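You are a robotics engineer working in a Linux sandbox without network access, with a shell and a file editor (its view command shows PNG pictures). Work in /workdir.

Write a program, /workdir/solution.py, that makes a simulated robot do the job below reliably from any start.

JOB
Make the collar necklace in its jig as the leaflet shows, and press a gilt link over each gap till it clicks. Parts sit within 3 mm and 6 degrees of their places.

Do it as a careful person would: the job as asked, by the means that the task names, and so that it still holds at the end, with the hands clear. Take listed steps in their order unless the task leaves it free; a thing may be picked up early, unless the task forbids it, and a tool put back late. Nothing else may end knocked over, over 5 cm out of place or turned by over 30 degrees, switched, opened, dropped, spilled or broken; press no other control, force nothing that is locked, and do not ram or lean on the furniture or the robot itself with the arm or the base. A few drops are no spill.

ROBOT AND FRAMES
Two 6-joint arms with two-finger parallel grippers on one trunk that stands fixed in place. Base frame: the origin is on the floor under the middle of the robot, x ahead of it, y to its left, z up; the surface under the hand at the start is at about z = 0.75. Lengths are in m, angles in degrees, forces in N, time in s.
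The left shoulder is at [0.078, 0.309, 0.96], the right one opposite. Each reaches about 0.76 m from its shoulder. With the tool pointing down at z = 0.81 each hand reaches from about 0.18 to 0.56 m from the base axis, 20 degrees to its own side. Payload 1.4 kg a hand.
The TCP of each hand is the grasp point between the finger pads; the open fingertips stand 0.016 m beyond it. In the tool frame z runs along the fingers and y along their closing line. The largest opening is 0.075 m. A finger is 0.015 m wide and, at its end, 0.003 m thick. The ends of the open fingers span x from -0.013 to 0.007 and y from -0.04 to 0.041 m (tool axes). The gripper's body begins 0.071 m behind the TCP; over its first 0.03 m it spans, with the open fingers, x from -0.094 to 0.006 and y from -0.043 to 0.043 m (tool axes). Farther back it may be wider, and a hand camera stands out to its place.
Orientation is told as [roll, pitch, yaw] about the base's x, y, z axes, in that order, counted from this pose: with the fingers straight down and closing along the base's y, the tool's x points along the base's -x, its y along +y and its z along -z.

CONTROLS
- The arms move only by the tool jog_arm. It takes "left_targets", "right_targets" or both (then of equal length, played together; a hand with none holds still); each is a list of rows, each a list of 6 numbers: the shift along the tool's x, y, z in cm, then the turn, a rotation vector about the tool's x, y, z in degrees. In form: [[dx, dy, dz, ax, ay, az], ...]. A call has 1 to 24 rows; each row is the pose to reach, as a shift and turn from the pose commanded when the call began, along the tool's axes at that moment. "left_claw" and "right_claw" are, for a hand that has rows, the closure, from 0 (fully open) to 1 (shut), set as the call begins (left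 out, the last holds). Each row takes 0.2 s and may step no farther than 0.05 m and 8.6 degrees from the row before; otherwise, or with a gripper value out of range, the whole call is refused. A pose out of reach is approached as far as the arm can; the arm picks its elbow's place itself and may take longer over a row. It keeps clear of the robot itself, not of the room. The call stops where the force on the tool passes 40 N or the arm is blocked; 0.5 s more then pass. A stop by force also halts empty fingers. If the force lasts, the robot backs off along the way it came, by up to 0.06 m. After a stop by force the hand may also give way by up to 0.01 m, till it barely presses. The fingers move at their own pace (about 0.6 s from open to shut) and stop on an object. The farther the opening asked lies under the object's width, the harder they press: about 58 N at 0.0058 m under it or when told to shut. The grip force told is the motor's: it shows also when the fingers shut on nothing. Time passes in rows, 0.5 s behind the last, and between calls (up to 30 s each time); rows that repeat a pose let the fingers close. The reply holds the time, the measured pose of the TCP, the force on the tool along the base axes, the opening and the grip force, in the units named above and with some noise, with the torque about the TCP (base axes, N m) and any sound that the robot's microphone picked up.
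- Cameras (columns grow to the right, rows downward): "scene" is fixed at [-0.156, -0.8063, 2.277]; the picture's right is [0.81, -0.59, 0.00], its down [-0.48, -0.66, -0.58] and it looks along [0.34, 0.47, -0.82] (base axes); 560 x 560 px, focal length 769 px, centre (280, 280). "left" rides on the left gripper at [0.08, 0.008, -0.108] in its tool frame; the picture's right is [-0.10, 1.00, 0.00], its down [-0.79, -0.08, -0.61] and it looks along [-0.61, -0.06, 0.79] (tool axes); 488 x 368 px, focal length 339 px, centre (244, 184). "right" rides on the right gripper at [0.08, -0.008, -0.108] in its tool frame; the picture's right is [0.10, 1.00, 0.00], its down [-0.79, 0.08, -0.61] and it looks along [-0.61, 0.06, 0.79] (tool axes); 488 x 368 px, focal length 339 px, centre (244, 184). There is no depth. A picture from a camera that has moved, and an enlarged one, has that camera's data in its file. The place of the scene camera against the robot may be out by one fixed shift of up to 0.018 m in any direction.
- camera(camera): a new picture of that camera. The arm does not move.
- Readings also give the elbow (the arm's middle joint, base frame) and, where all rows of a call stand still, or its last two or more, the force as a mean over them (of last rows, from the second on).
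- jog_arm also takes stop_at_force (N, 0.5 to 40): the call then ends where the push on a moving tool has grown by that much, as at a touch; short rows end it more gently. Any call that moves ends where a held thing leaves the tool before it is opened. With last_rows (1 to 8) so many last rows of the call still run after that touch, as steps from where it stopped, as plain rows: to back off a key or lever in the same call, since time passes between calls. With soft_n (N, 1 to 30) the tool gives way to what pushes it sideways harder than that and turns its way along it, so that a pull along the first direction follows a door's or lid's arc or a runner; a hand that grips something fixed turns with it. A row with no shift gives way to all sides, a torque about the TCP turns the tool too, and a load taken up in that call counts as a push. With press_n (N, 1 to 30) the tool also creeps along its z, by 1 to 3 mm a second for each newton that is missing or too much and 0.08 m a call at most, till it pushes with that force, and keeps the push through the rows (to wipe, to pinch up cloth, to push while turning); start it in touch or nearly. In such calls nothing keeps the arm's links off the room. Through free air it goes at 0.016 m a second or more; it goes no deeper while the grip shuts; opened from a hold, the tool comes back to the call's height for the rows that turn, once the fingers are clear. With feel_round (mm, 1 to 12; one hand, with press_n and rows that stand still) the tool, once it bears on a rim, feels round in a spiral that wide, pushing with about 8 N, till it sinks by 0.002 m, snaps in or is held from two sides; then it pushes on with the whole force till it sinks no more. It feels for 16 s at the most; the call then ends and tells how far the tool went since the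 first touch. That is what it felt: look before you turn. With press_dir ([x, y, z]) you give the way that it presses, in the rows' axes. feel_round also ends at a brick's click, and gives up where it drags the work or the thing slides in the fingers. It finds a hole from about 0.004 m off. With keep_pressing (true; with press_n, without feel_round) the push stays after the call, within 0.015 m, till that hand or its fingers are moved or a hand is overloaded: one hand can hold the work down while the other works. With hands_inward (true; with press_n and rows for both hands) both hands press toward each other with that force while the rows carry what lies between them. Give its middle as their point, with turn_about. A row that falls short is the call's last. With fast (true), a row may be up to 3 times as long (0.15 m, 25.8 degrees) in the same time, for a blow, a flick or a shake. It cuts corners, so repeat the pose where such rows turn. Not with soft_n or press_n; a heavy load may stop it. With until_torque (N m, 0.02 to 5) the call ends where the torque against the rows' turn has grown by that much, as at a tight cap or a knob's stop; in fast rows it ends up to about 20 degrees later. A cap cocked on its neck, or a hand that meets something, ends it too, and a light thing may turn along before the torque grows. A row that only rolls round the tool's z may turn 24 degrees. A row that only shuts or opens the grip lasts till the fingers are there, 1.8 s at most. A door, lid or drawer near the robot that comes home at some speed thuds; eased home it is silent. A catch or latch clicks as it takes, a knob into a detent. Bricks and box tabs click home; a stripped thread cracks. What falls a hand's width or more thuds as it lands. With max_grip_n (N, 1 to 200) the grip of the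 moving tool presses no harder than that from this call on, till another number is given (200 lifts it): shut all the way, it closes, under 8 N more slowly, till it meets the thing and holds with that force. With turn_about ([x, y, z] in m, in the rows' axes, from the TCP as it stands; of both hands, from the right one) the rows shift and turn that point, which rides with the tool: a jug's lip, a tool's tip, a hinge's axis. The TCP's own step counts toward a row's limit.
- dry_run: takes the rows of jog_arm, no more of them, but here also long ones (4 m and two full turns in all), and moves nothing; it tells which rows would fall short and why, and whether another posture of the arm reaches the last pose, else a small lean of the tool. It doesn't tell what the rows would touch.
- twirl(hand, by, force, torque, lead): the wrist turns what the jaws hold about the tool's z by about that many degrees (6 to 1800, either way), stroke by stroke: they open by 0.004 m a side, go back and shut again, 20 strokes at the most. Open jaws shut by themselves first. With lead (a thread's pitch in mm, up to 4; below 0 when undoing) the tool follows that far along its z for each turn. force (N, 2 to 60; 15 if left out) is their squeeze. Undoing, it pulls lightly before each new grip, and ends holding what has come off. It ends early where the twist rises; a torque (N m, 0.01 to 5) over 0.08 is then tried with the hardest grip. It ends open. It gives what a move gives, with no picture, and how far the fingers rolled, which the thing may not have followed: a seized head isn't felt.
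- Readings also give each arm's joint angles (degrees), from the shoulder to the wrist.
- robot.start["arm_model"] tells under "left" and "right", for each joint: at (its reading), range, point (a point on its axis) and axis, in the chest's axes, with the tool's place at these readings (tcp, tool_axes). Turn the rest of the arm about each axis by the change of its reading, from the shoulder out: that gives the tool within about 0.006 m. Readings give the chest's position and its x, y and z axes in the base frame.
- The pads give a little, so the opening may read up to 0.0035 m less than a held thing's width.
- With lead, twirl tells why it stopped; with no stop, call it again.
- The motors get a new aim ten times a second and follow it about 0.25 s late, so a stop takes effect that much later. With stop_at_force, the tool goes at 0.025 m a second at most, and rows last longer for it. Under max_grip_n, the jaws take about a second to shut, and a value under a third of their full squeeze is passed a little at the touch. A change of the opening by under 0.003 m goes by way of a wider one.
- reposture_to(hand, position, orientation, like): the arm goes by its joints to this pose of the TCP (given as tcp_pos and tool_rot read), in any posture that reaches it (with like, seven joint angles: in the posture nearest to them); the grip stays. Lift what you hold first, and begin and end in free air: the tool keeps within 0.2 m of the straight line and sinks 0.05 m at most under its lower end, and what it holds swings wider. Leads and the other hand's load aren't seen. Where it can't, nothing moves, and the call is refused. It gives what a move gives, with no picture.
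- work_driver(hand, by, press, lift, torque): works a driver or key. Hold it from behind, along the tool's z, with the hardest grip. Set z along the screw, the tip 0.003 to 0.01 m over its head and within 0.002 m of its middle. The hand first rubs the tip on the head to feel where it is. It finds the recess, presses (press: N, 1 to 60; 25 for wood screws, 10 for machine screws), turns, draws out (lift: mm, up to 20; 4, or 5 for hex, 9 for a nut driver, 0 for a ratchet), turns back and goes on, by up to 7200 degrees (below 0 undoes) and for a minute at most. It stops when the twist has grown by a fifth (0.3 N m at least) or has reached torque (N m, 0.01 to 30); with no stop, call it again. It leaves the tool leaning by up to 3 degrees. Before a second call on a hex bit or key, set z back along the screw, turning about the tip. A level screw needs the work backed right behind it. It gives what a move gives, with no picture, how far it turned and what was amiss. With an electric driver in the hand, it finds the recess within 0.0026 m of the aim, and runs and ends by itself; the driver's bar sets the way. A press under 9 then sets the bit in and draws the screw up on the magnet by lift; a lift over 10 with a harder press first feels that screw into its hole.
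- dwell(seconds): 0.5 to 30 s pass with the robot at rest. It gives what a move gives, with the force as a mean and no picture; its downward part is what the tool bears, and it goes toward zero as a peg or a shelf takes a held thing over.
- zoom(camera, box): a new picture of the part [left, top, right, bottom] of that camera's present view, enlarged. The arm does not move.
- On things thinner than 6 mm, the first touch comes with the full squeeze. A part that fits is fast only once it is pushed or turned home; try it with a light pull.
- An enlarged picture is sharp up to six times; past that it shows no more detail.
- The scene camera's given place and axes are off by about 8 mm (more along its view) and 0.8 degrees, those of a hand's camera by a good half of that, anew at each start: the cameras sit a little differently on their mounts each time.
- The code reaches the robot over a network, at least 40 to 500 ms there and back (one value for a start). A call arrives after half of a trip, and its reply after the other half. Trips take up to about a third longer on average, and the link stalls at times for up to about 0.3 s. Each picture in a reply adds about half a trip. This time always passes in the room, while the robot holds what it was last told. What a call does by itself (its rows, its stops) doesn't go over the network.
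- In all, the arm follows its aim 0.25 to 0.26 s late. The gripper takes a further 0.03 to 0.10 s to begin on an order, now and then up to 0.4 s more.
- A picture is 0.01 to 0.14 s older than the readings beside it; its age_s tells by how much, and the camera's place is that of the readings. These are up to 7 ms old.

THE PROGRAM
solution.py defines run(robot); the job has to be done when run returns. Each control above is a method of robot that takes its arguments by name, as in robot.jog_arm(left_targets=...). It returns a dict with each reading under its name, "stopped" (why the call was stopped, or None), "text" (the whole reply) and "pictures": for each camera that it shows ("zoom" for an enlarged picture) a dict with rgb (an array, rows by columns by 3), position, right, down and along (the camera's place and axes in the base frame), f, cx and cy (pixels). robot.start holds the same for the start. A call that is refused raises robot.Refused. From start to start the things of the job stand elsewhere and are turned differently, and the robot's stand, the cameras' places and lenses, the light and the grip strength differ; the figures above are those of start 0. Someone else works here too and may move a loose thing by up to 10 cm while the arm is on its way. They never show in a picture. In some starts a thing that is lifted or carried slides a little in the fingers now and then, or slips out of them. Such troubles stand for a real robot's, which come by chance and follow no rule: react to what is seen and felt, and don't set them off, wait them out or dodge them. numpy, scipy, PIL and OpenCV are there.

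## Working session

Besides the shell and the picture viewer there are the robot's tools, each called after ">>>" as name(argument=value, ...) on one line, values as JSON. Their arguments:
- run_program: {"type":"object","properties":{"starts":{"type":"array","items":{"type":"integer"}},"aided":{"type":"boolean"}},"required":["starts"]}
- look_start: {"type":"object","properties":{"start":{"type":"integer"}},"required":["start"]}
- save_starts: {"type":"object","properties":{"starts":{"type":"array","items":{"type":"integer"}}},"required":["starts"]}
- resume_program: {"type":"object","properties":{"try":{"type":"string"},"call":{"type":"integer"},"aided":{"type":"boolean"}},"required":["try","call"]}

Start 0 reads:
clock: 0.0
left_tcp_pos: [0.2816, 0.4328, 0.9713]
left_tool_rot: [0.8, 0.2, -0.2]
left_wrist_force: [0.2, -0.3, 0.0]
left_wrist_torque: [0.01, 0.01, -0.03]
left_grip_width: 0.0751
left_grasp_force: 0.0
left_joint angles: [-26.2, 5.2, 0.0, 101.1, 73.5, 90.8, -26.3]
left_elbow: [0.1002, 0.3191, 1.223]
right_tcp_pos: [0.27, -0.1949, 1.0328]
right_tool_rot: [0.1, 0.4, 0.0]
right_wrist_force: [-0.6, 0.7, -0.6]
right_wrist_torque: [0.01, -0.02, -0.01]
right_grip_width: 0.0751
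right_grasp_force: 0.1
right_joint angles: [22.3, 1.9, 0.0, 90.6, 87.8, 89.8, 22.3]
right_elbow: [0.0872, -0.2891, 1.2238]
chest position: [0.0001, -0.0001, 0.96]
chest axes: [[1.0, -0.0002, 0.0], [0.0002, 1.0, 0.0], [0.0, 0.0, 1.0]]
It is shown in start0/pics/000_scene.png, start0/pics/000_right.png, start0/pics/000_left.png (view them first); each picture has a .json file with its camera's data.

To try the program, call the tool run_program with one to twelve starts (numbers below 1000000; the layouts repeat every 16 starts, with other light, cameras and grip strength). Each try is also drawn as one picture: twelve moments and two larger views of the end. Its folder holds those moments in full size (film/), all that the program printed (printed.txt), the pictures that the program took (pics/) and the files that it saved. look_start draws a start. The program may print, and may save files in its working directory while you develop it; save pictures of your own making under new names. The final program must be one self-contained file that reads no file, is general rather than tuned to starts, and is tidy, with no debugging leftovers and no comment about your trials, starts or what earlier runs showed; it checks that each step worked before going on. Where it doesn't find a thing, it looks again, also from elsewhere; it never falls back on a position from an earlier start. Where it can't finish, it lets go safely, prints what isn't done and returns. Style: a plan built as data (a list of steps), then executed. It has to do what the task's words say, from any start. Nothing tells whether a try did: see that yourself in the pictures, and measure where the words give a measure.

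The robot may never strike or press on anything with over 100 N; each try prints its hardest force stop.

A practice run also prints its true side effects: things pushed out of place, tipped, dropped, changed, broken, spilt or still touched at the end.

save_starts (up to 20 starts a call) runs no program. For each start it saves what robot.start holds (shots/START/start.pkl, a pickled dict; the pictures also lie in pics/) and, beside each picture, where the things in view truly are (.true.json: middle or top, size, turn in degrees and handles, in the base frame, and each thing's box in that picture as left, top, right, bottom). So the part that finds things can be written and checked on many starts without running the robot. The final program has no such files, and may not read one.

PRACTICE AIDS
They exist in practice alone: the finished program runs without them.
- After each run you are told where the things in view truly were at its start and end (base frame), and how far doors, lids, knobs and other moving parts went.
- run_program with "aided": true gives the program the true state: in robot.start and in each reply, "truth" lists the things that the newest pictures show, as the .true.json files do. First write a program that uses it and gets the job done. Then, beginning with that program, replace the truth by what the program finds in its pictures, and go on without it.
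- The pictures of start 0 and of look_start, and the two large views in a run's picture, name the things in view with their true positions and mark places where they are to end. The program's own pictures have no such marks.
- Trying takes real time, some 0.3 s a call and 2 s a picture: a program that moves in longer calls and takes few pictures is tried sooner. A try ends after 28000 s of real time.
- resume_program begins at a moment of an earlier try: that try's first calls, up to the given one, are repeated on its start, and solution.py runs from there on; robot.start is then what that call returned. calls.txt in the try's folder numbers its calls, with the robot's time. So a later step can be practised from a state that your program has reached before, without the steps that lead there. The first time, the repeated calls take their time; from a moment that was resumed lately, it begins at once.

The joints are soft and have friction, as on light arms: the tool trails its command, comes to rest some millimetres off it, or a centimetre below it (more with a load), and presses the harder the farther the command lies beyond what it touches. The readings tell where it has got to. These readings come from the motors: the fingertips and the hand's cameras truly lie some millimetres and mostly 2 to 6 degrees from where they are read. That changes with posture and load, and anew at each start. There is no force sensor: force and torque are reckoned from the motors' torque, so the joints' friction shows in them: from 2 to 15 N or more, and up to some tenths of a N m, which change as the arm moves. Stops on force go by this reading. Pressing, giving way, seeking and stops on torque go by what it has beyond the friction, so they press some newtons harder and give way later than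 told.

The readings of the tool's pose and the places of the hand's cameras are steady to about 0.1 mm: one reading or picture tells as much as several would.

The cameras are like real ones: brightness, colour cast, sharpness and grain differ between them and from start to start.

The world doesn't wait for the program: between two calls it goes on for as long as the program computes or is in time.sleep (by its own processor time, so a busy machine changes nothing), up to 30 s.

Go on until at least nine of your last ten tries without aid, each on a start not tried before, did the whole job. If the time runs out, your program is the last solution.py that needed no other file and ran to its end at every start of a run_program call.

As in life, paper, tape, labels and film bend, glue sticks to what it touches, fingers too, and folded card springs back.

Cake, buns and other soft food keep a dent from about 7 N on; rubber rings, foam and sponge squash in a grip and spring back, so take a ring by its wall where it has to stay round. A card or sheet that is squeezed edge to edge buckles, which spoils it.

```bash
cd /workdir && ls -laR . | head -50 && cat start0/pics/*.json && nproc && free -g && python3 -c "import cv2, scipy, numpy; print(cv2.__version__, scipy.__version__, numpy.__version__)"
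```

```text
.:
total 16
drwxr-xr-x  4 agent agent 4096 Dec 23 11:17 .
drwxr-xr-x 22 root  root  4096 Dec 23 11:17 ..
drwxr-xr-x  2 agent agent 4096 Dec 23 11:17 pics
drwxr-xr-x  3 agent agent 4096 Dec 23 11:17 start0

./pics:
total 8
drwxr-xr-x 2 agent agent 4096 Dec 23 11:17 .
drwxr-xr-x 4 agent agent 4096 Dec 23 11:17 ..

./start0:
total 12
drwxr-xr-x 3 agent agent 4096 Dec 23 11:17 .
drwxr-xr-x 4 agent agent 4096 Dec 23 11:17 ..
drwxr-xr-x 2 agent agent 4096 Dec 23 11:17 pics

./start0/pics:
total 1052
drwxr-xr-x 2 agent agent   4096 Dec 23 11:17 .
drwxr-xr-x 3 agent agent   4096 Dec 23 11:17 ..
-rw-r--r-- 1 agent agent    199 Jan  1  1970 000_left.json
-rw-r--r-- 1 agent agent 248510 Jan  1  1970 000_left.png
-rw-r--r-- 1 agent agent    197 Jan  1  1970 000_right.json
-rw-r--r-- 1 agent agent 273453 Jan  1  1970 000_right.png
-rw-r--r-- 1 agent agent    197 Jan  1  1970 000_scene.json
-rw-r--r-- 1 agent agent 530768 Jan  1  1970 000_scene.png
{"position": [0.2019, 0.4397, 1.0804], "right": [0.0996, 0.9949, 0.0134], "down": [0.7885, -0.0872, 0.6088], "along": [0.6068, -0.0501, -0.7932], "f": 339.1, "cx": 244.0, "cy": 184.0, "age_s": 0.048}{"position": [0.191, -0.203, 1.1416], "right": [-0.0989, 0.9951, 0.0022], "down": [0.7911, 0.0772, 0.6068], "along": [0.6037, 0.0618, -0.7949], "f": 339.1, "cx": 244.0, "cy": 184.0, "age_s": 0.047}{"position": [-0.156, -0.8063, 2.277], "right": [0.8109, -0.5852, 0.0], "down": [-0.4779, -0.6623, -0.5771], "along": [0.3377, 0.468, -0.8167], "f": 769.3, "cx": 280.0, "cy": 280.0, "age_s": 0.043}2
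               total        used        free      shared  buff/cache   available
Mem:               3           0           3           0           0           3
Swap:              0           0           0
4.12.0 1.16.1 2.3.5
```

View /workdir/start0/pics/000_scene.png

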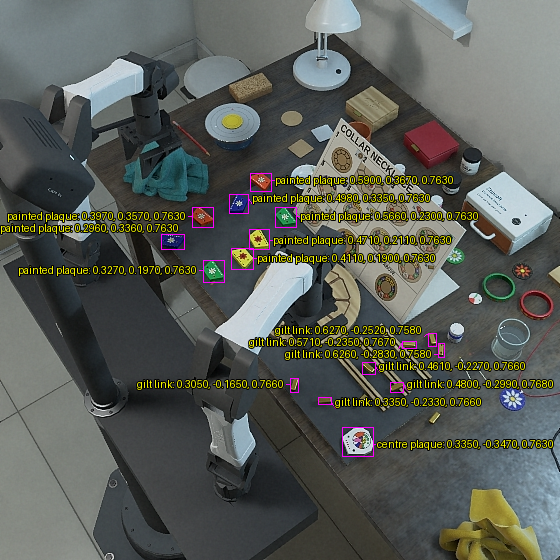

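View /workdir/start0/pics/000_right.png

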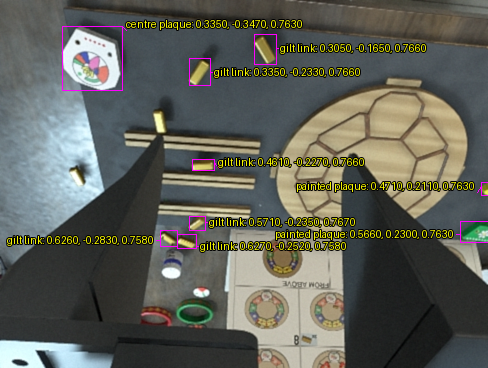

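View /workdir/start0/pics/000_left.png

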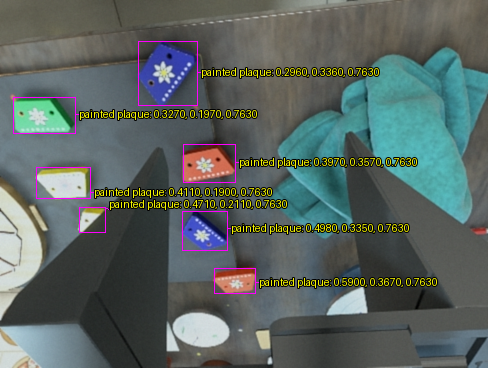

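>>> save_starts(starts=[0,1,2,3,4,5,6,7,8,9,10,11,12,13,14,15])

```text
shots/0: start.pkl, pics/000_scene.true.json, pics/000_right.true.json, pics/000_left.true.json
shots/1: start.pkl, pics/000_scene.true.json, pics/000_right.true.json, pics/000_left.true.json
shots/2: start.pkl, pics/000_scene.true.json, pics/000_right.true.json, pics/000_left.true.json
shots/3: start.pkl, pics/000_scene.true.json, pics/000_right.true.json, pics/000_left.true.json
shots/4: start.pkl, pics/000_scene.true.json, pics/000_right.true.json, pics/000_left.true.json
shots/5: start.pkl, pics/000_scene.true.json, pics/000_right.true.json, pics/000_left.true.json
shots/6: start.pkl, pics/000_scene.true.json, pics/000_right.true.json, pics/000_left.true.json
shots/7: start.pkl, pics/000_scene.true.json, pics/000_right.true.json, pics/000_left.true.json
shots/8: start.pkl, pics/000_scene.true.json, pics/000_right.true.json, pics/000_left.true.json
shots/9: start.pkl, pics/000_scene.true.json, pics/000_right.true.json, pics/000_left.true.json
shots/10: start.pkl, pics/000_scene.true.json, pics/000_right.true.json, pics/000_left.true.json
shots/11: start.pkl, pics/000_scene.true.json, pics/000_right.true.json, pics/000_left.true.json
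shots/12: start.pkl, pics/000_scene.true.json, pics/000_right.true.json, pics/000_left.true.json
shots/13: start.pkl, pics/000_scene.true.json, pics/000_right.true.json, pics/000_left.true.json
shots/14: start.pkl, pics/000_scene.true.json, pics/000_right.true.json, pics/000_left.true.json
shots/15: start.pkl, pics/000_scene.true.json, pics/000_right.true.json, pics/000_left.true.json
```

>>> look_start(start=1)

```text
clock: 0.0
left_tcp_pos: [0.2981, 0.3979, 0.9741]
left_tool_rot: [0.8, 0.5, 0.0]
left_wrist_force: [0.0, 0.3, 0.0]
left_wrist_torque: [0.0, -0.04, 0.0]
left_grip_width: 0.0749
left_grasp_force: 0.1
left_joint angles: [-18.6, 6.0, 0.0, 99.7, 74.5, 91.0, -18.6]
left_elbow: [0.1053, 0.3151, 1.223]
right_tcp_pos: [0.2764, -0.2814, 1.0215]
right_tool_rot: [0.3, -0.1, 0.0]
right_wrist_force: [-0.4, -0.6, 0.0]
right_wrist_torque: [0.02, 0.01, 0.0]
right_grip_width: 0.0749
right_grasp_force: 0.1
right_joint angles: [3.9, -1.8, 0.0, 97.0, 84.8, 89.7, 3.9]
right_elbow: [0.0709, -0.299, 1.2242]
chest position: [0.0002, -0.0001, 0.9601]
chest axes: [[1.0, -0.0002, 0.0], [0.0002, 1.0, 0.0], [0.0, 0.0, 1.0]]
pictures: runs/002_start1/pics/000_scene.png, runs/002_start1/pics/000_right.png, runs/002_start1/pics/000_left.png
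```

```bash
cd /workdir && ls -R shots/0 && python3 -c "
import json,pickle
d=json.load(open('shots/0/pics/000_scene.true.json'))
print(type(d))
if isinstance(d,dict):
    for k,v in d.items():
        if isinstance(v,list):
            print(k)
            for x in v: print('  ',x)
        else: print(k,v)
else:
    for x in d: print(x)
s=pickle.load(open('shots/0/start.pkl','rb'))
for k,v in s.items():
    if k!='pictures': print(k,':',v)
for k,v in s['pictures'].items():
    print(k,{a:(b if a!='rgb' else b.shape) for a,b in v.items()})
"
```

```text
shots/0:
pics
start.pkl

shots/0/pics:
000_left.json
000_left.png
000_left.true.json
000_right.json
000_right.png
000_right.true.json
000_scene.json
000_scene.png
000_scene.true.json
<class 'dict'>
time_s 0.0
things
   {'name': 'centre plaque', 'centre': [0.335, -0.347, 0.763], 'size': [0.06, 0.057, 0.011], 'yaw': -108.0, 'tilt': 0, 'foot_top_z': [0.758, 0.769], 'box': [342, 427, 373, 456]}
   {'name': 'painted plaque', 'centre': [0.397, 0.357, 0.763], 'size': [0.06, 0.034, 0.011], 'yaw': -82.0, 'tilt': 0, 'foot_top_z': [0.758, 0.769], 'box': [192, 207, 213, 227]}
   {'name': 'painted plaque', 'centre': [0.566, 0.23, 0.763], 'size': [0.06, 0.034, 0.011], 'yaw': -95.0, 'tilt': 0, 'foot_top_z': [0.758, 0.769], 'box': [275, 207, 296, 227]}
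   {'name': 'painted plaque', 'centre': [0.296, 0.336, 0.763], 'size': [0.06, 0.034, 0.011], 'yaw': -46.0, 'tilt': 0, 'foot_top_z': [0.758, 0.769], 'box': [161, 234, 184, 249]}
   {'name': 'painted plaque', 'centre': [0.471, 0.211, 0.763], 'size': [0.06, 0.034, 0.011], 'yaw': -101.0, 'tilt': 0, 'foot_top_z': [0.758, 0.769], 'box': [249, 229, 269, 249]}
   {'name': 'painted plaque', 'centre': [0.411, 0.19, 0.763], 'size': [0.06, 0.034, 0.011], 'yaw': 90.0, 'tilt': 0, 'foot_top_z': [0.758, 0.769], 'box': [231, 248, 253, 269]}
   {'name': 'painted plaque', 'centre': [0.498, 0.335, 0.763], 'size': [0.06, 0.034, 0.011], 'yaw': 36.0, 'tilt': 0, 'foot_top_z': [0.758, 0.769], 'box': [229, 194, 248, 213]}
   {'name': 'painted plaque', 'centre': [0.327, 0.197, 0.763], 'size': [0.06, 0.034, 0.011], 'yaw': -94.0, 'tilt': 0, 'foot_top_z': [0.758, 0.769], 'box': [203, 260, 224, 282]}
   {'name': 'painted plaque', 'centre': [0.59, 0.367, 0.763], 'size': [0.06, 0.034, 0.011], 'yaw': 97.0, 'tilt': 0, 'foot_top_z': [0.758, 0.769], 'box': [250, 173, 271, 191]}
   {'name': 'gilt link', 'centre': [0.571, -0.235, 0.767], 'size': [0.031, 0.021, 0.017], 'yaw': -19.0, 'tilt': 6, 'foot_top_z': [0.757, 0.778], 'box': [402, 341, 416, 348]}
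   {'name': 'gilt link', 'centre': [0.627, -0.252, 0.758], 'size': [0.031, 0.021, 0.017], 'yaw': -97.0, 'tilt': 0, 'foot_top_z': [0.75, 0.767], 'box': [428, 333, 436, 346]}
   {'name': 'gilt link', 'centre': [0.626, -0.283, 0.758], 'size': [0.031, 0.021, 0.017], 'yaw': -156.0, 'tilt': 180, 'foot_top_z': [0.75, 0.767], 'box': [438, 343, 444, 357]}
   {'name': 'gilt link', 'centre': [0.461, -0.227, 0.766], 'size': [0.031, 0.021, 0.017], 'yaw': -61.0, 'tilt': 0, 'foot_top_z': [0.758, 0.775], 'box': [362, 362, 375, 374]}
   {'name': 'gilt link', 'centre': [0.305, -0.165, 0.766], 'size': [0.031, 0.021, 0.017], 'yaw': -122.0, 'tilt': 0, 'foot_top_z': [0.758, 0.775], 'box': [290, 378, 298, 392]}
   {'name': 'gilt link', 'centre': [0.48, -0.299, 0.768], 'size': [0.031, 0.021, 0.017], 'yaw': -173.0, 'tilt': 9, 'foot_top_z': [0.757, 0.779], 'box': [390, 382, 403, 392]}
   {'name': 'gilt link', 'centre': [0.335, -0.233, 0.766], 'size': [0.031, 0.021, 0.017], 'yaw': 169.0, 'tilt': 0, 'foot_top_z': [0.758, 0.775], 'box': [318, 397, 331, 404]}
stopped : None
text : clock: 0.0
left_tcp_pos: [0.2816, 0.4328, 0.9713]
left_tool_rot: [0.8, 0.2, -0.2]
left_wrist_force: [0.2, -0.3, 0.0]
left_wrist_torque: [0.01, 0.01, -0.03]
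left_grip_width: 0.0751
left_grasp_force: 0.0
left_joint angles: [-26.2, 5.2, 0.0, 101.1, 73.5, 90.8, -26.3]
left_elbow: [0.1002, 0.3191, 1.223]
right_tcp_pos: [0.27, -0.1949, 1.0328]
right_tool_rot: [0.1, 0.4, 0.0]
right_wrist_force: [-0.6, 0.7, -0.6]
right_wrist_torque: [0.01, -0.02, -0.01]
right_grip_width: 0.0751
right_grasp_force: 0.1
right_joint angles: [22.3, 1.9, 0.0, 90.6, 87.8, 89.8, 22.3]
right_elbow: [0.0872, -0.2891, 1.2238]
chest position: [0.0001, -0.0001, 0.96]
chest axes: [[1.0, -0.0002, 0.0], [0.0002, 1.0, 0.0], [0.0, 0.0, 1.0]]
clock : 0.0
left_tcp_pos : [0.2816, 0.4328, 0.9713]
left_tool_rot : [0.8, 0.2, -0.2]
left_wrist_force : [0.2, -0.3, 0.0]
left_wrist_torque : [0.01, 0.01, -0.03]
left_grip_width : 0.0751
left_grasp_force : 0.0
left_joint angles : [-26.2, 5.2, 0.0, 101.1, 73.5, 90.8, -26.3]
left_elbow : [0.1002, 0.3191, 1.223]
right_tcp_pos : [0.27, -0.1949, 1.0328]
right_tool_rot : [0.1, 0.4, 0.0]
right_wrist_force : [-0.6, 0.7, -0.6]
right_wrist_torque : [0.01, -0.02, -0.01]
right_grip_width : 0.0751
right_grasp_force : 0.1
right_joint angles : [22.3, 1.9, 0.0, 90.6, 87.8, 89.8, 22.3]
right_elbow : [0.0872, -0.2891, 1.2238]
chest position : [0.0001, -0.0001, 0.96]
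chest axes : [[1.0, -0.0002, 0.0], [0.0002, 1.0, 0.0], [0.0, 0.0, 1.0]]
arm_model : {'left': {'at': [-26.15, 5.24, 0.0, 101.1, 73.45, 90.79, -26.32], 'range': [[-148.0, 173.0], [-88.0, 118.0], [0.0, 0.0], [2.0, 175.0], [-88.0, 88.0], [2.0, 178.0], [-118.0, 118.0]], 'point': [[0.06, 0.3, -0.0409], [0.078, 0.3088, 0.0], [0.078, 0.3088, 0.0], [0.0996, 0.3194, 0.2629], [0.3258, 0.4305, 0.2515], [0.3615, 0.448, 0.1777], [0.3259, 0.4311, 0.1422]], 'axis': [[0.0, 0.0, -1.0], [-0.4408, 0.8976, 0.0], [0.0, 0.0, 0.0], [-0.4408, 0.8976, 0.0], [-0.4408, 0.8976, 0.0], [0.8976, 0.4408, 0.0035], [0.0029, -0.0139, 0.9999]], 'slides': [False, False, False, False, False, False, False], 'tcp': [0.2815, 0.4331, 0.0114], 'tool_axes': [[-1.0, 0.0028, 0.0029], [0.0028, 0.9999, 0.0139], [-0.0029, 0.0139, -0.9999]]}, 'right': {'at': [22.34, 1.94, 0.0, 90.63, 87.76, 89.77, 22.3], 'range': [[-148.0, 173.0], [-88.0, 118.0], [0.0, 0.0], [2.0, 175.0], [-88.0, 88.0], [2.0, 178.0], [-118.0, 118.0]], 'point': [[0.06, -0.3, -0.0409], [0.0785, -0.2924, 0.0], [0.0785, -0.2924, 0.0], [0.0868, -0.289, 0.2638], [0.3156, -0.1949, 0.3128], [0.3518, -0.1801, 0.2386], [0.315, -0.195, 0.2035]], 'axis': [[0.0, 0.0, 1.0], [-0.3802, 0.9249, 0.0], [0.0, 0.0, 0.0], [-0.3802, 0.9249, 0.0], [-0.3802, 0.9249, 0.0], [-0.9249, -0.3802, 0.0058], [-0.0069, 0.0015, -1.0]], 'slides': [False, False, False, False, False, False, False], 'tcp': [0.2701, -0.1949, 0.0728], 'tool_axes': [[-1.0, -0.0007, 0.0069], [-0.0007, 1.0, 0.0015], [-0.0069, 0.0015, -1.0]]}}
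scene {'position': array([-0.156 , -0.8063,  2.277 ]), 'right': array([ 0.8109, -0.5852,  0.    ]), 'down': array([-0.4779, -0.6623, -0.5771]), 'along': array([ 0.3377,  0.468 , -0.8167]), 'f': 769.3, 'cx': 280.0, 'cy': 280.0, 'age_s': 0.043, 'rgb': (560, 560, 3)}
right {'position': array([ 0.191 , -0.203 ,  1.1416]), 'right': array([-0.0989,  0.9951,  0.0022]), 'down': array([0.7911, 0.0772, 0.6068]), 'along': array([ 0.6037,  0.0618, -0.7949]), 'f': 339.1, 'cx': 244.0, 'cy': 184.0, 'age_s': 0.047, 'rgb': (368, 488, 3)}
left {'position': array([0.2019, 0.4397, 1.0804]), 'right': array([0.0996, 0.9949, 0.0134]), 'down': array([ 0.7885, -0.0872,  0.6088]), 'along': array([ 0.6068, -0.0501, -0.7932]), 'f': 339.1, 'cx': 244.0, 'cy': 184.0, 'age_s': 0.048, 'rgb': (368, 488, 3)}
```

View /workdir/runs/002_start1/pics/000_scene.png

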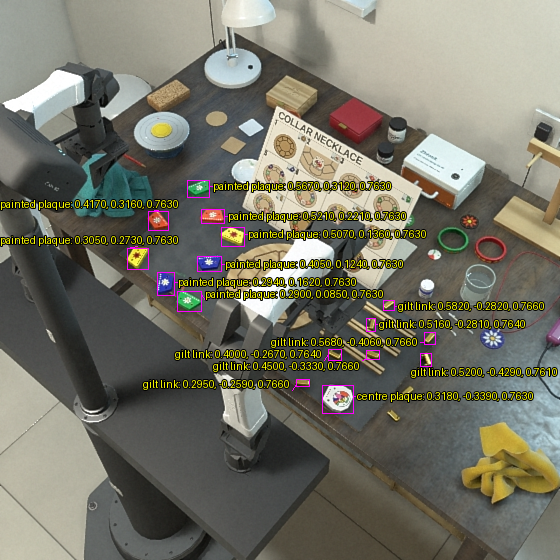

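```bash
cd /workdir && cat > solution.py <<'EOF'
import numpy as np
from PIL import Image
def run(robot):
    r=robot.reposture_to(hand='right',position=[0.15,-0.5,1.0],orientation=[0,0,-30])
    print(r['text'])
    r=robot.camera(camera='scene')
    for n,b in enumerate([[290,110,470,330],[300,115,400,215],[360,160,460,260],[300,180,400,280],[350,230,450,330],[230,250,370,390],[280,320,460,470],[150,160,310,290],[330,415,385,470],[280,365,340,425]]):
        r=robot.zoom(camera='scene',box=b)
        p=r['pictures']['zoom']
        print(b,p['rgb'].shape,p['f'],p['cx'],p['cy'], r['text'])
        Image.fromarray(p['rgb']).save(f'z{n}.png')
EOF
```

```text
(no output)
```

>>> run_program(starts=[0])

```text
start 0: the program ran to its end; ended at 5 s after 12 calls; force stops 0; side effects: none; picture: runs/003_start0/film.png
truly, at the start (base frame, m): centre plaque middle [0.335, -0.347, 0.763], turned -108.0 degrees; painted plaque middle [0.397, 0.357, 0.763], turned -82.0 degrees; painted plaque middle [0.566, 0.23, 0.763], turned -95.0 degrees; painted plaque middle [0.296, 0.336, 0.763], turned -46.0 degrees; painted plaque middle [0.471, 0.211, 0.763], turned -101.0 degrees; painted plaque middle [0.411, 0.19, 0.763], turned 90.0 degrees; painted plaque middle [0.498, 0.335, 0.763], turned 36.0 degrees; painted plaque middle [0.327, 0.197, 0.763], turned -94.0 degrees; painted plaque middle [0.59, 0.367, 0.763], turned 97.0 degrees; gilt link middle [0.571, -0.235, 0.767], turned -19.0 degrees; gilt link middle [0.627, -0.252, 0.758], turned -97.0 degrees; gilt link middle [0.626, -0.283, 0.758], turned -156.0 degrees; gilt link middle [0.461, -0.227, 0.766], turned -61.0 degrees; gilt link middle [0.305, -0.165, 0.766], turned -122.0 degrees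; gilt link middle [0.48, -0.299, 0.768], turned -173.0 degrees; gilt link middle [0.335, -0.233, 0.766], turned 169.0 degrees
truly, at the end (base frame, m): centre plaque middle [0.335, -0.347, 0.763], turned -108.0 degrees; painted plaque middle [0.397, 0.357, 0.763], turned -82.0 degrees; painted plaque middle [0.566, 0.23, 0.763], turned -95.0 degrees; painted plaque middle [0.296, 0.336, 0.763], turned -46.0 degrees; painted plaque middle [0.471, 0.211, 0.763], turned -101.0 degrees; painted plaque middle [0.411, 0.19, 0.763], turned 90.0 degrees; painted plaque middle [0.498, 0.335, 0.763], turned 36.0 degrees; painted plaque middle [0.327, 0.197, 0.763], turned -94.0 degrees; painted plaque middle [0.59, 0.367, 0.763], turned 97.0 degrees; gilt link middle [0.571, -0.235, 0.767], turned -19.0 degrees; gilt link middle [0.627, -0.252, 0.758], turned -97.0 degrees; gilt link middle [0.626, -0.283, 0.758], turned -156.0 degrees; gilt link middle [0.461, -0.227, 0.766], turned -61.0 degrees; gilt link middle [0.305, -0.165, 0.766], turned -122.0 degrees; gilt link middle [0.48, -0.299, 0.768], turned -173.0 degrees; gilt link middle [0.335, -0.233, 0.766], turned 169.0 degrees
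clock: 1.7
left_tcp_pos: [0.2816, 0.4329, 0.9713]
left_tool_rot: [0.8, 0.2, -0.2]
left_wrist_force: [0.4, -0.2, -0.5]
left_wrist_torque: [0.03, 0.01, -0.01]
left_grip_width: 0.0751
left_grasp_force: 0.0
left_joint angles: [-26.2, 5.2, 0.0, 101.1, 73.4, 90.8, -26.3]
left_elbow: [0.1002, 0.3191, 1.223]
right_tcp_pos: [0.1507, -0.501, 0.9998]
right_tool_rot: [-0.3, 0.0, -29.7]
right_wrist_force: [2.2, -6.0, 2.5]
right_wrist_torque: [0.05, 0.0, 0.05]
right_grip_width: 0.0751
right_grasp_force: 0.0
right_joint angles: [-59.8, -3.3, 0.0, 103.3, 79.8, 90.3, -30.1]
right_elbow: [0.062, -0.3038, 1.2241]
chest position: [0.0001, -0.0001, 0.96]
chest axes: [[1.0, -0.0001, 0.0], [0.0001, 1.0, 0.0], [0.0, 0.0, 1.0]]
[290, 110, 470, 330] (560, 560, 3) 1958.2 25.5 432.7 2.55 times; it has an f, cx and cy of its own
[300, 115, 400, 215] (560, 560, 3) 4308.0 -112.0 924.0 5.60 times; it has an f, cx and cy of its own
[360, 160, 460, 260] (560, 560, 3) 4308.0 -448.0 672.0 5.60 times; it has an f, cx and cy of its own
[300, 180, 400, 280] (560, 560, 3) 4308.0 -112.0 560.0 5.60 times; it has an f, cx and cy of its own
[350, 230, 450, 330] (560, 560, 3) 4308.0 -392.0 280.0 5.60 times; it has an f, cx and cy of its own
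[230, 250, 370, 390] (560, 560, 3) 3077.2 200.0 120.0 4.00 times; it has an f, cx and cy of its own
[280, 320, 460, 470] (560, 560, 3) 2393.4 0.0 -77.8 3.11 times; it has an f, cx and cy of its own
[150, 160, 310, 290] (560, 560, 3) 2692.5 455.0 472.5 3.50 times; it has an f, cx and cy of its own
[330, 415, 385, 470] (560, 560, 3) 7832.8 -509.1 -1374.5 10.18 times; it has an f, cx and cy of its own
[280, 365, 340, 425] (560, 560, 3) 7180.1 0.0 -793.3 9.33 times; it has an f, cx and cy of its own
```

```bash
cd /workdir && ls -R runs/003_start0 | head -60; cat runs/003_start0/calls.txt; cd runs/003_start0; python3 -c "
from PIL import Image
import glob
f=sorted(glob.glob('**/z?.png',recursive=True)); print(f)
ims=[Image.open(x) for x in f]
def m(l,n):
    M=Image.new('RGB',(1120,1120))
    for i,k in enumerate(l): M.paste(ims[k],(560*(i%2),560*(i//2)))
    M.save(n)
m([1,2,3,4],'/workdir/pics/a.png'); m([5,6,7,8],'/workdir/pics/b.png');m([0,9],'/workdir/pics/c.png')
"
```

```text
runs/003_start0:
calls.txt
film
film.png
pics
printed.txt
solution.py
z0.png
z1.png
z2.png
z3.png
z4.png
z5.png
z6.png
z7.png
z8.png
z9.png

runs/003_start0/film:
00_0s.png
01_0s.png
02_0s.png
03_2s.png
04_2s.png
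05_2s.png
06_2s.png
07_2s.png
08_2s.png
09_5s.png
10_5s.png
11_5s.png

runs/003_start0/pics:
000_left.json
000_left.png
000_right.json
000_right.png
000_scene.json
000_scene.png
002_scene.json
002_scene.png
003_zoom.json
003_zoom.png
004_zoom.json
004_zoom.png
005_zoom.json
005_zoom.png
006_zoom.json
006_zoom.png
007_zoom.json
007_zoom.png
008_zoom.json
008_zoom.png
009_zoom.json
009_zoom.png
010_zoom.json
010_zoom.png
011_zoom.json
011_zoom.png
012_zoom.json
1 1.7 s reposture_to
2 1.8 s camera
3 2.0 s zoom
4 2.3 s zoom
5 2.6 s zoom
6 2.9 s zoom
7 3.2 s zoom
8 3.5 s zoom
9 3.8 s zoom
10 4.1 s zoom
11 4.4 s zoom
12 4.8 s zoom
['z0.png', 'z1.png', 'z2.png', 'z3.png', 'z4.png', 'z5.png', 'z6.png', 'z7.png', 'z8.png', 'z9.png']
```

View /workdir/pics/a.png

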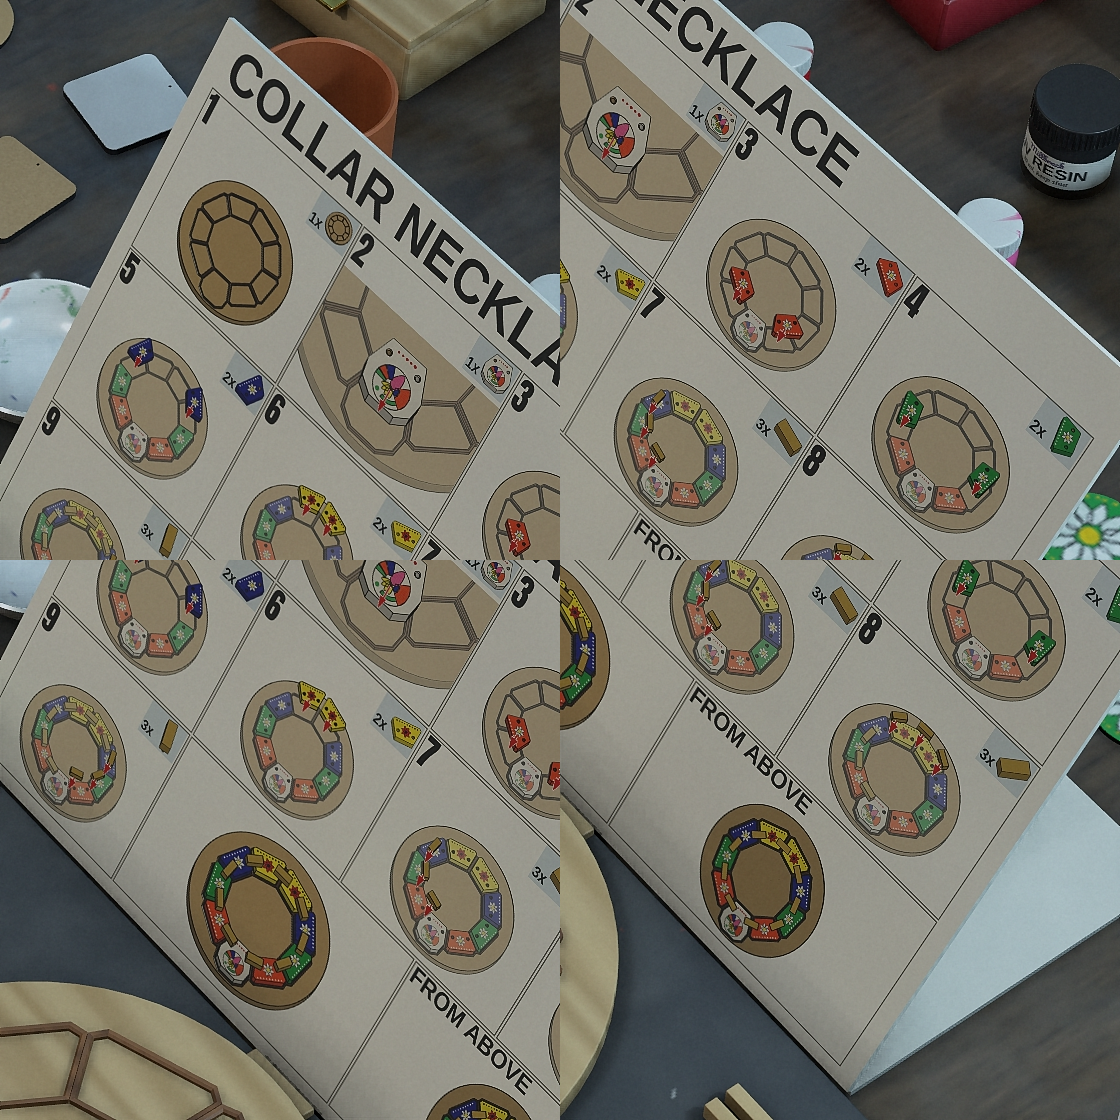

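View /workdir/pics/b.png

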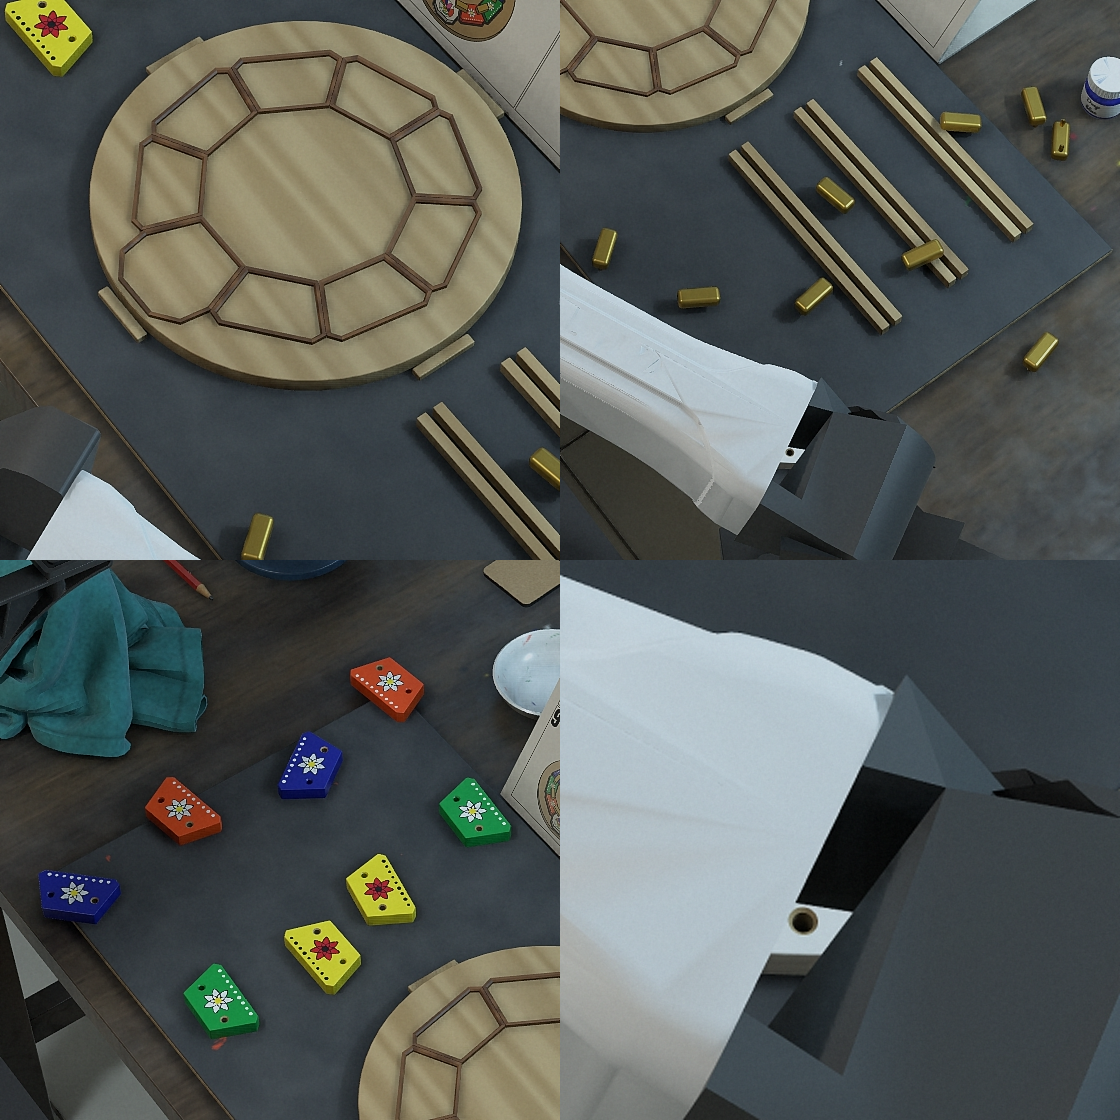

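```bash
cd /workdir && python3 -c "
import json
for s in range(16):
    T={}
    for c in ['scene','left','right']:
        for t in json.load(open(f'shots/{s}/pics/000_{c}.true.json'))['things']:
            T[(t['name'],tuple(t['centre']))]=t
    print('start',s, set(k[0] for k in T)-{'centre plaque','painted plaque','gilt link'})
    for nm in ['centre plaque','painted plaque','gilt link']:
        print('  ',nm[:3],' '.join('(%d,%d,%d|%d%s)'%(t['centre'][0]*1000,t['centre'][1]*1000,t['centre'][2]*1000-750,t['yaw'],' T%d'%t['tilt'] if t['tilt'] else '') for k,t in T.items() if k[0]==nm))
"
python3 -c "
from PIL import Image
for h in range(2):
  M=Image.new('RGB',(1600,800))
  for i in range(8):
    M.paste(Image.open(f'/workdir/shots/{h*8+i}/pics/000_scene.png').crop((110,90,510,490)),(400*(i%4),400*(i//4)))
  M.save(f'/workdir/pics/m{h}.png')
"
```

```text
start 0 set()
   cen (335,-347,13|-108)
   pai (397,357,13|-82) (566,230,13|-95) (296,336,13|-46) (471,211,13|-101) (411,190,13|90) (498,335,13|36) (327,197,13|-94) (590,367,13|97)
   gil (571,-235,17|-19 T6) (627,-252,8|-97) (626,-283,8|-156 T180) (461,-227,16|-61) (305,-165,16|-122) (480,-299,18|-173 T9) (335,-233,16|169)
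start 1 set()
   cen (318,-339,13|-166)
   pai (417,316,13|-105) (567,312,13|-22) (294,162,13|38) (507,136,13|102) (305,273,13|-160) (405,124,13|-42) (290,85,13|-82) (521,221,13|125)
   gil (582,-282,16|8) (568,-406,16|20) (516,-281,14|-155 T90) (450,-333,16|126) (295,-259,16|-37) (520,-429,11|56 T99) (400,-267,14|99 T90)
start 2 {'necklace jig'}
   cen (258,-360,13|1)
   pai (447,90,13|90) (281,178,13|157) (392,177,13|-138) (311,90,13|90) (394,279,12|-35 T12) (179,-75,11|-91 T20) (487,247,13|-112)
   gil (515,-355,8|-46) (412,-367,16|-90) (313,-499,8|124 T180) (392,-454,16|-162) (241,-424,16|41) (272,-273,16|10) (352,-284,16|-110 T180)
start 3 set()
   cen (466,-390,10|156 T9)
   pai (383,381,11|-73 T11) (612,203,13|-90) (405,282,13|42) (331,214,12|-87 T22) (417,192,13|21) (535,210,13|152) (476,300,13|-104) (588,292,13|94)
   gil (601,-180,18|-70) (693,-214,8|50) (692,-338,8|-160) (491,-246,18|54 T12) (519,-180,16|58 T180) (431,-163,16|-13) (391,-317,16|34)
start 4 set()
   cen (305,-320,13|-106)
   pai (359,278,12|89 T12) (547,90,13|90) (291,80,13|-6) (479,90,13|90) (298,166,13|173) (392,177,13|-27) (480,276,12|-37 T13) (547,190,13|90)
   gil (634,-310,8|34) (629,-445,8|7) (496,-502,8|104 T180) (311,-408,16|170) (370,-418,16|-153) (434,-499,8|-75 T180) (305,-147,16|2)
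start 5 set()
   cen (370,-277,13|-36)
   pai (535,335,13|63) (601,160,13|179) (356,319,13|11) (433,372,13|85 T15) (463,223,13|-109) (561,251,13|180) (355,241,13|52) (624,340,13|93)
   gil (597,-358,16|77) (671,-216,14|109 T90) (674,-299,8|117 T180) (350,-88,16|79) (487,-179,18|-39) (537,-345,14|-140 T90) (425,-351,16|-180)
start 6 set()
   cen (258,-284,13|147)
   pai (351,352,13|75) (534,284,13|-96) (448,383,10|161 T13) (429,190,13|90) (446,305,13|-66) (367,274,13|-30) (264,377,11|173 T19) (531,362,13|96)
   gil (501,-180,18|-70) (581,-299,8|-31 T180) (307,-209,16|143) (427,-340,16|-107) (388,-357,16|91) (333,-350,16|-114) (247,19,16|153)
start 7 set()
   cen (356,-286,13|-98)
   pai (441,221,13|-9) (597,140,13|90) (362,306,13|-105) (488,135,13|-38) (436,336,11|32 T11) (520,324,12|175 T22) (393,140,13|90) (573,271,13|1)
   gil (699,-396,11|139 T169) (611,-208,18|-123 T13) (676,-286,6|-74 T90) (348,-192,16|-22) (438,-301,16|45 T180) (509,-434,8|164) (387,-398,16|-134)
start 8 set()
   cen (297,-185,13|16)
   pai (432,409,13|-180) (550,312,13|-1) (288,361,13|-9) (509,246,13|-57) (313,276,13|-132) (430,315,13|-103) (510,430,12|-61 T11) (576,385,13|-84)
   gil (563,-314,16|12) (626,-160,8|-177) (340,-258,16|29) (502,-357,8|-115 T180) (377,-197,16|-137) (331,-339,8|-175 T180) (294,-110,16|134)
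start 9 {'necklace jig', 'black project board'}
   cen (210,-346,13|-91)
   pai (280,331,11|-90 T12) (447,140,13|90) (384,167,13|-60) (480,334,10|171 T14)
   gil (410,-238,16|101) (464,-411,16|-177) (518,-384,8|-129) (313,-437,8|81) (275,-218,16|-80) (283,-386,16|-71) (212,-184,16|-90) (380,-433,6|15 T90) (358,-265,16|-172)
start 10 set()
   cen (267,-245,13|115)
   pai (366,381,11|100 T13) (497,228,13|-154) (277,377,12|82 T12) (258,294,13|146) (402,306,13|3) (241,206,13|84) (241,110,13|-2) (500,328,13|159)
   gil (563,-318,8|99) (577,-218,8|-25) (484,-396,8|139) (404,-218,16|68 T180) (270,-154,16|-158) (260,-82,16|82) (381,-180,18|-70)
start 11 set()
   cen (347,-136,13|164)
   pai (389,417,13|82) (597,240,13|90) (337,127,13|-54) (385,318,13|70) (566,414,13|26) (490,334,13|33) (339,218,13|67) (597,340,13|90)
   gil (623,-223,17|14 T5) (589,-295,14|-46 T90) (669,-182,8|-3) (498,-304,16|80) (322,45,8|111) (570,-351,8|-131 T180) (520,-106,16|-91)
start 12 set()
   cen (316,-180,13|98)
   pai (288,377,13|117) (547,247,13|-96) (339,261,13|-145) (474,383,13|-60) (432,305,13|-34) (400,415,13|-89) (292,112,13|75) (544,377,13|-95)
   gil (613,-235,6|-130 T90) (542,-136,19|62 T15) (530,-304,16|-27) (274,-66,8|-84) (394,-197,16|62) (459,-353,8|124 T180) (370,-104,16|176)
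start 13 set()
   cen (317,-254,13|147)
   pai (355,373,13|84 T14) (538,254,13|86) (307,256,13|15) (429,390,10|-164 T11) (411,190,13|90) (479,290,13|90) (384,291,13|-88) (512,380,11|-141 T14)
   gil (537,-425,6|19 T90) (626,-223,8|119) (638,-341,8|-51) (266,-83,8|37 T180) (344,-329,16|-11) (499,-191,18|152) (306,-168,16|-126)
start 14 set()
   cen (421,-253,13|99)
   pai (422,128,13|129) (597,140,13|90) (477,339,5|-2) (524,126,13|15) (393,247,13|88) (331,94,12|92 T22) (341,292,13|-89) (628,231,13|-3)
   gil (687,-286,8|-136 T180) (608,-206,18|-23) (638,-404,16|59) (541,-230,18|-70) (451,-356,16|60) (318,-210,8|-135 T180) (566,-377,16|-175)
start 15 set()
   cen (336,-299,13|56)
   pai (374,313,13|128) (547,140,13|90) (476,313,13|-5) (472,241,13|97) (411,140,13|90) (316,230,13|-82) (290,98,13|98) (547,240,13|90)
   gil (617,-388,8|140) (612,-278,8|169) (540,-457,8|78 T180) (401,-271,14|44 T90) (476,-388,16|169) (424,-402,16|157 T180) (292,25,16|90)
```

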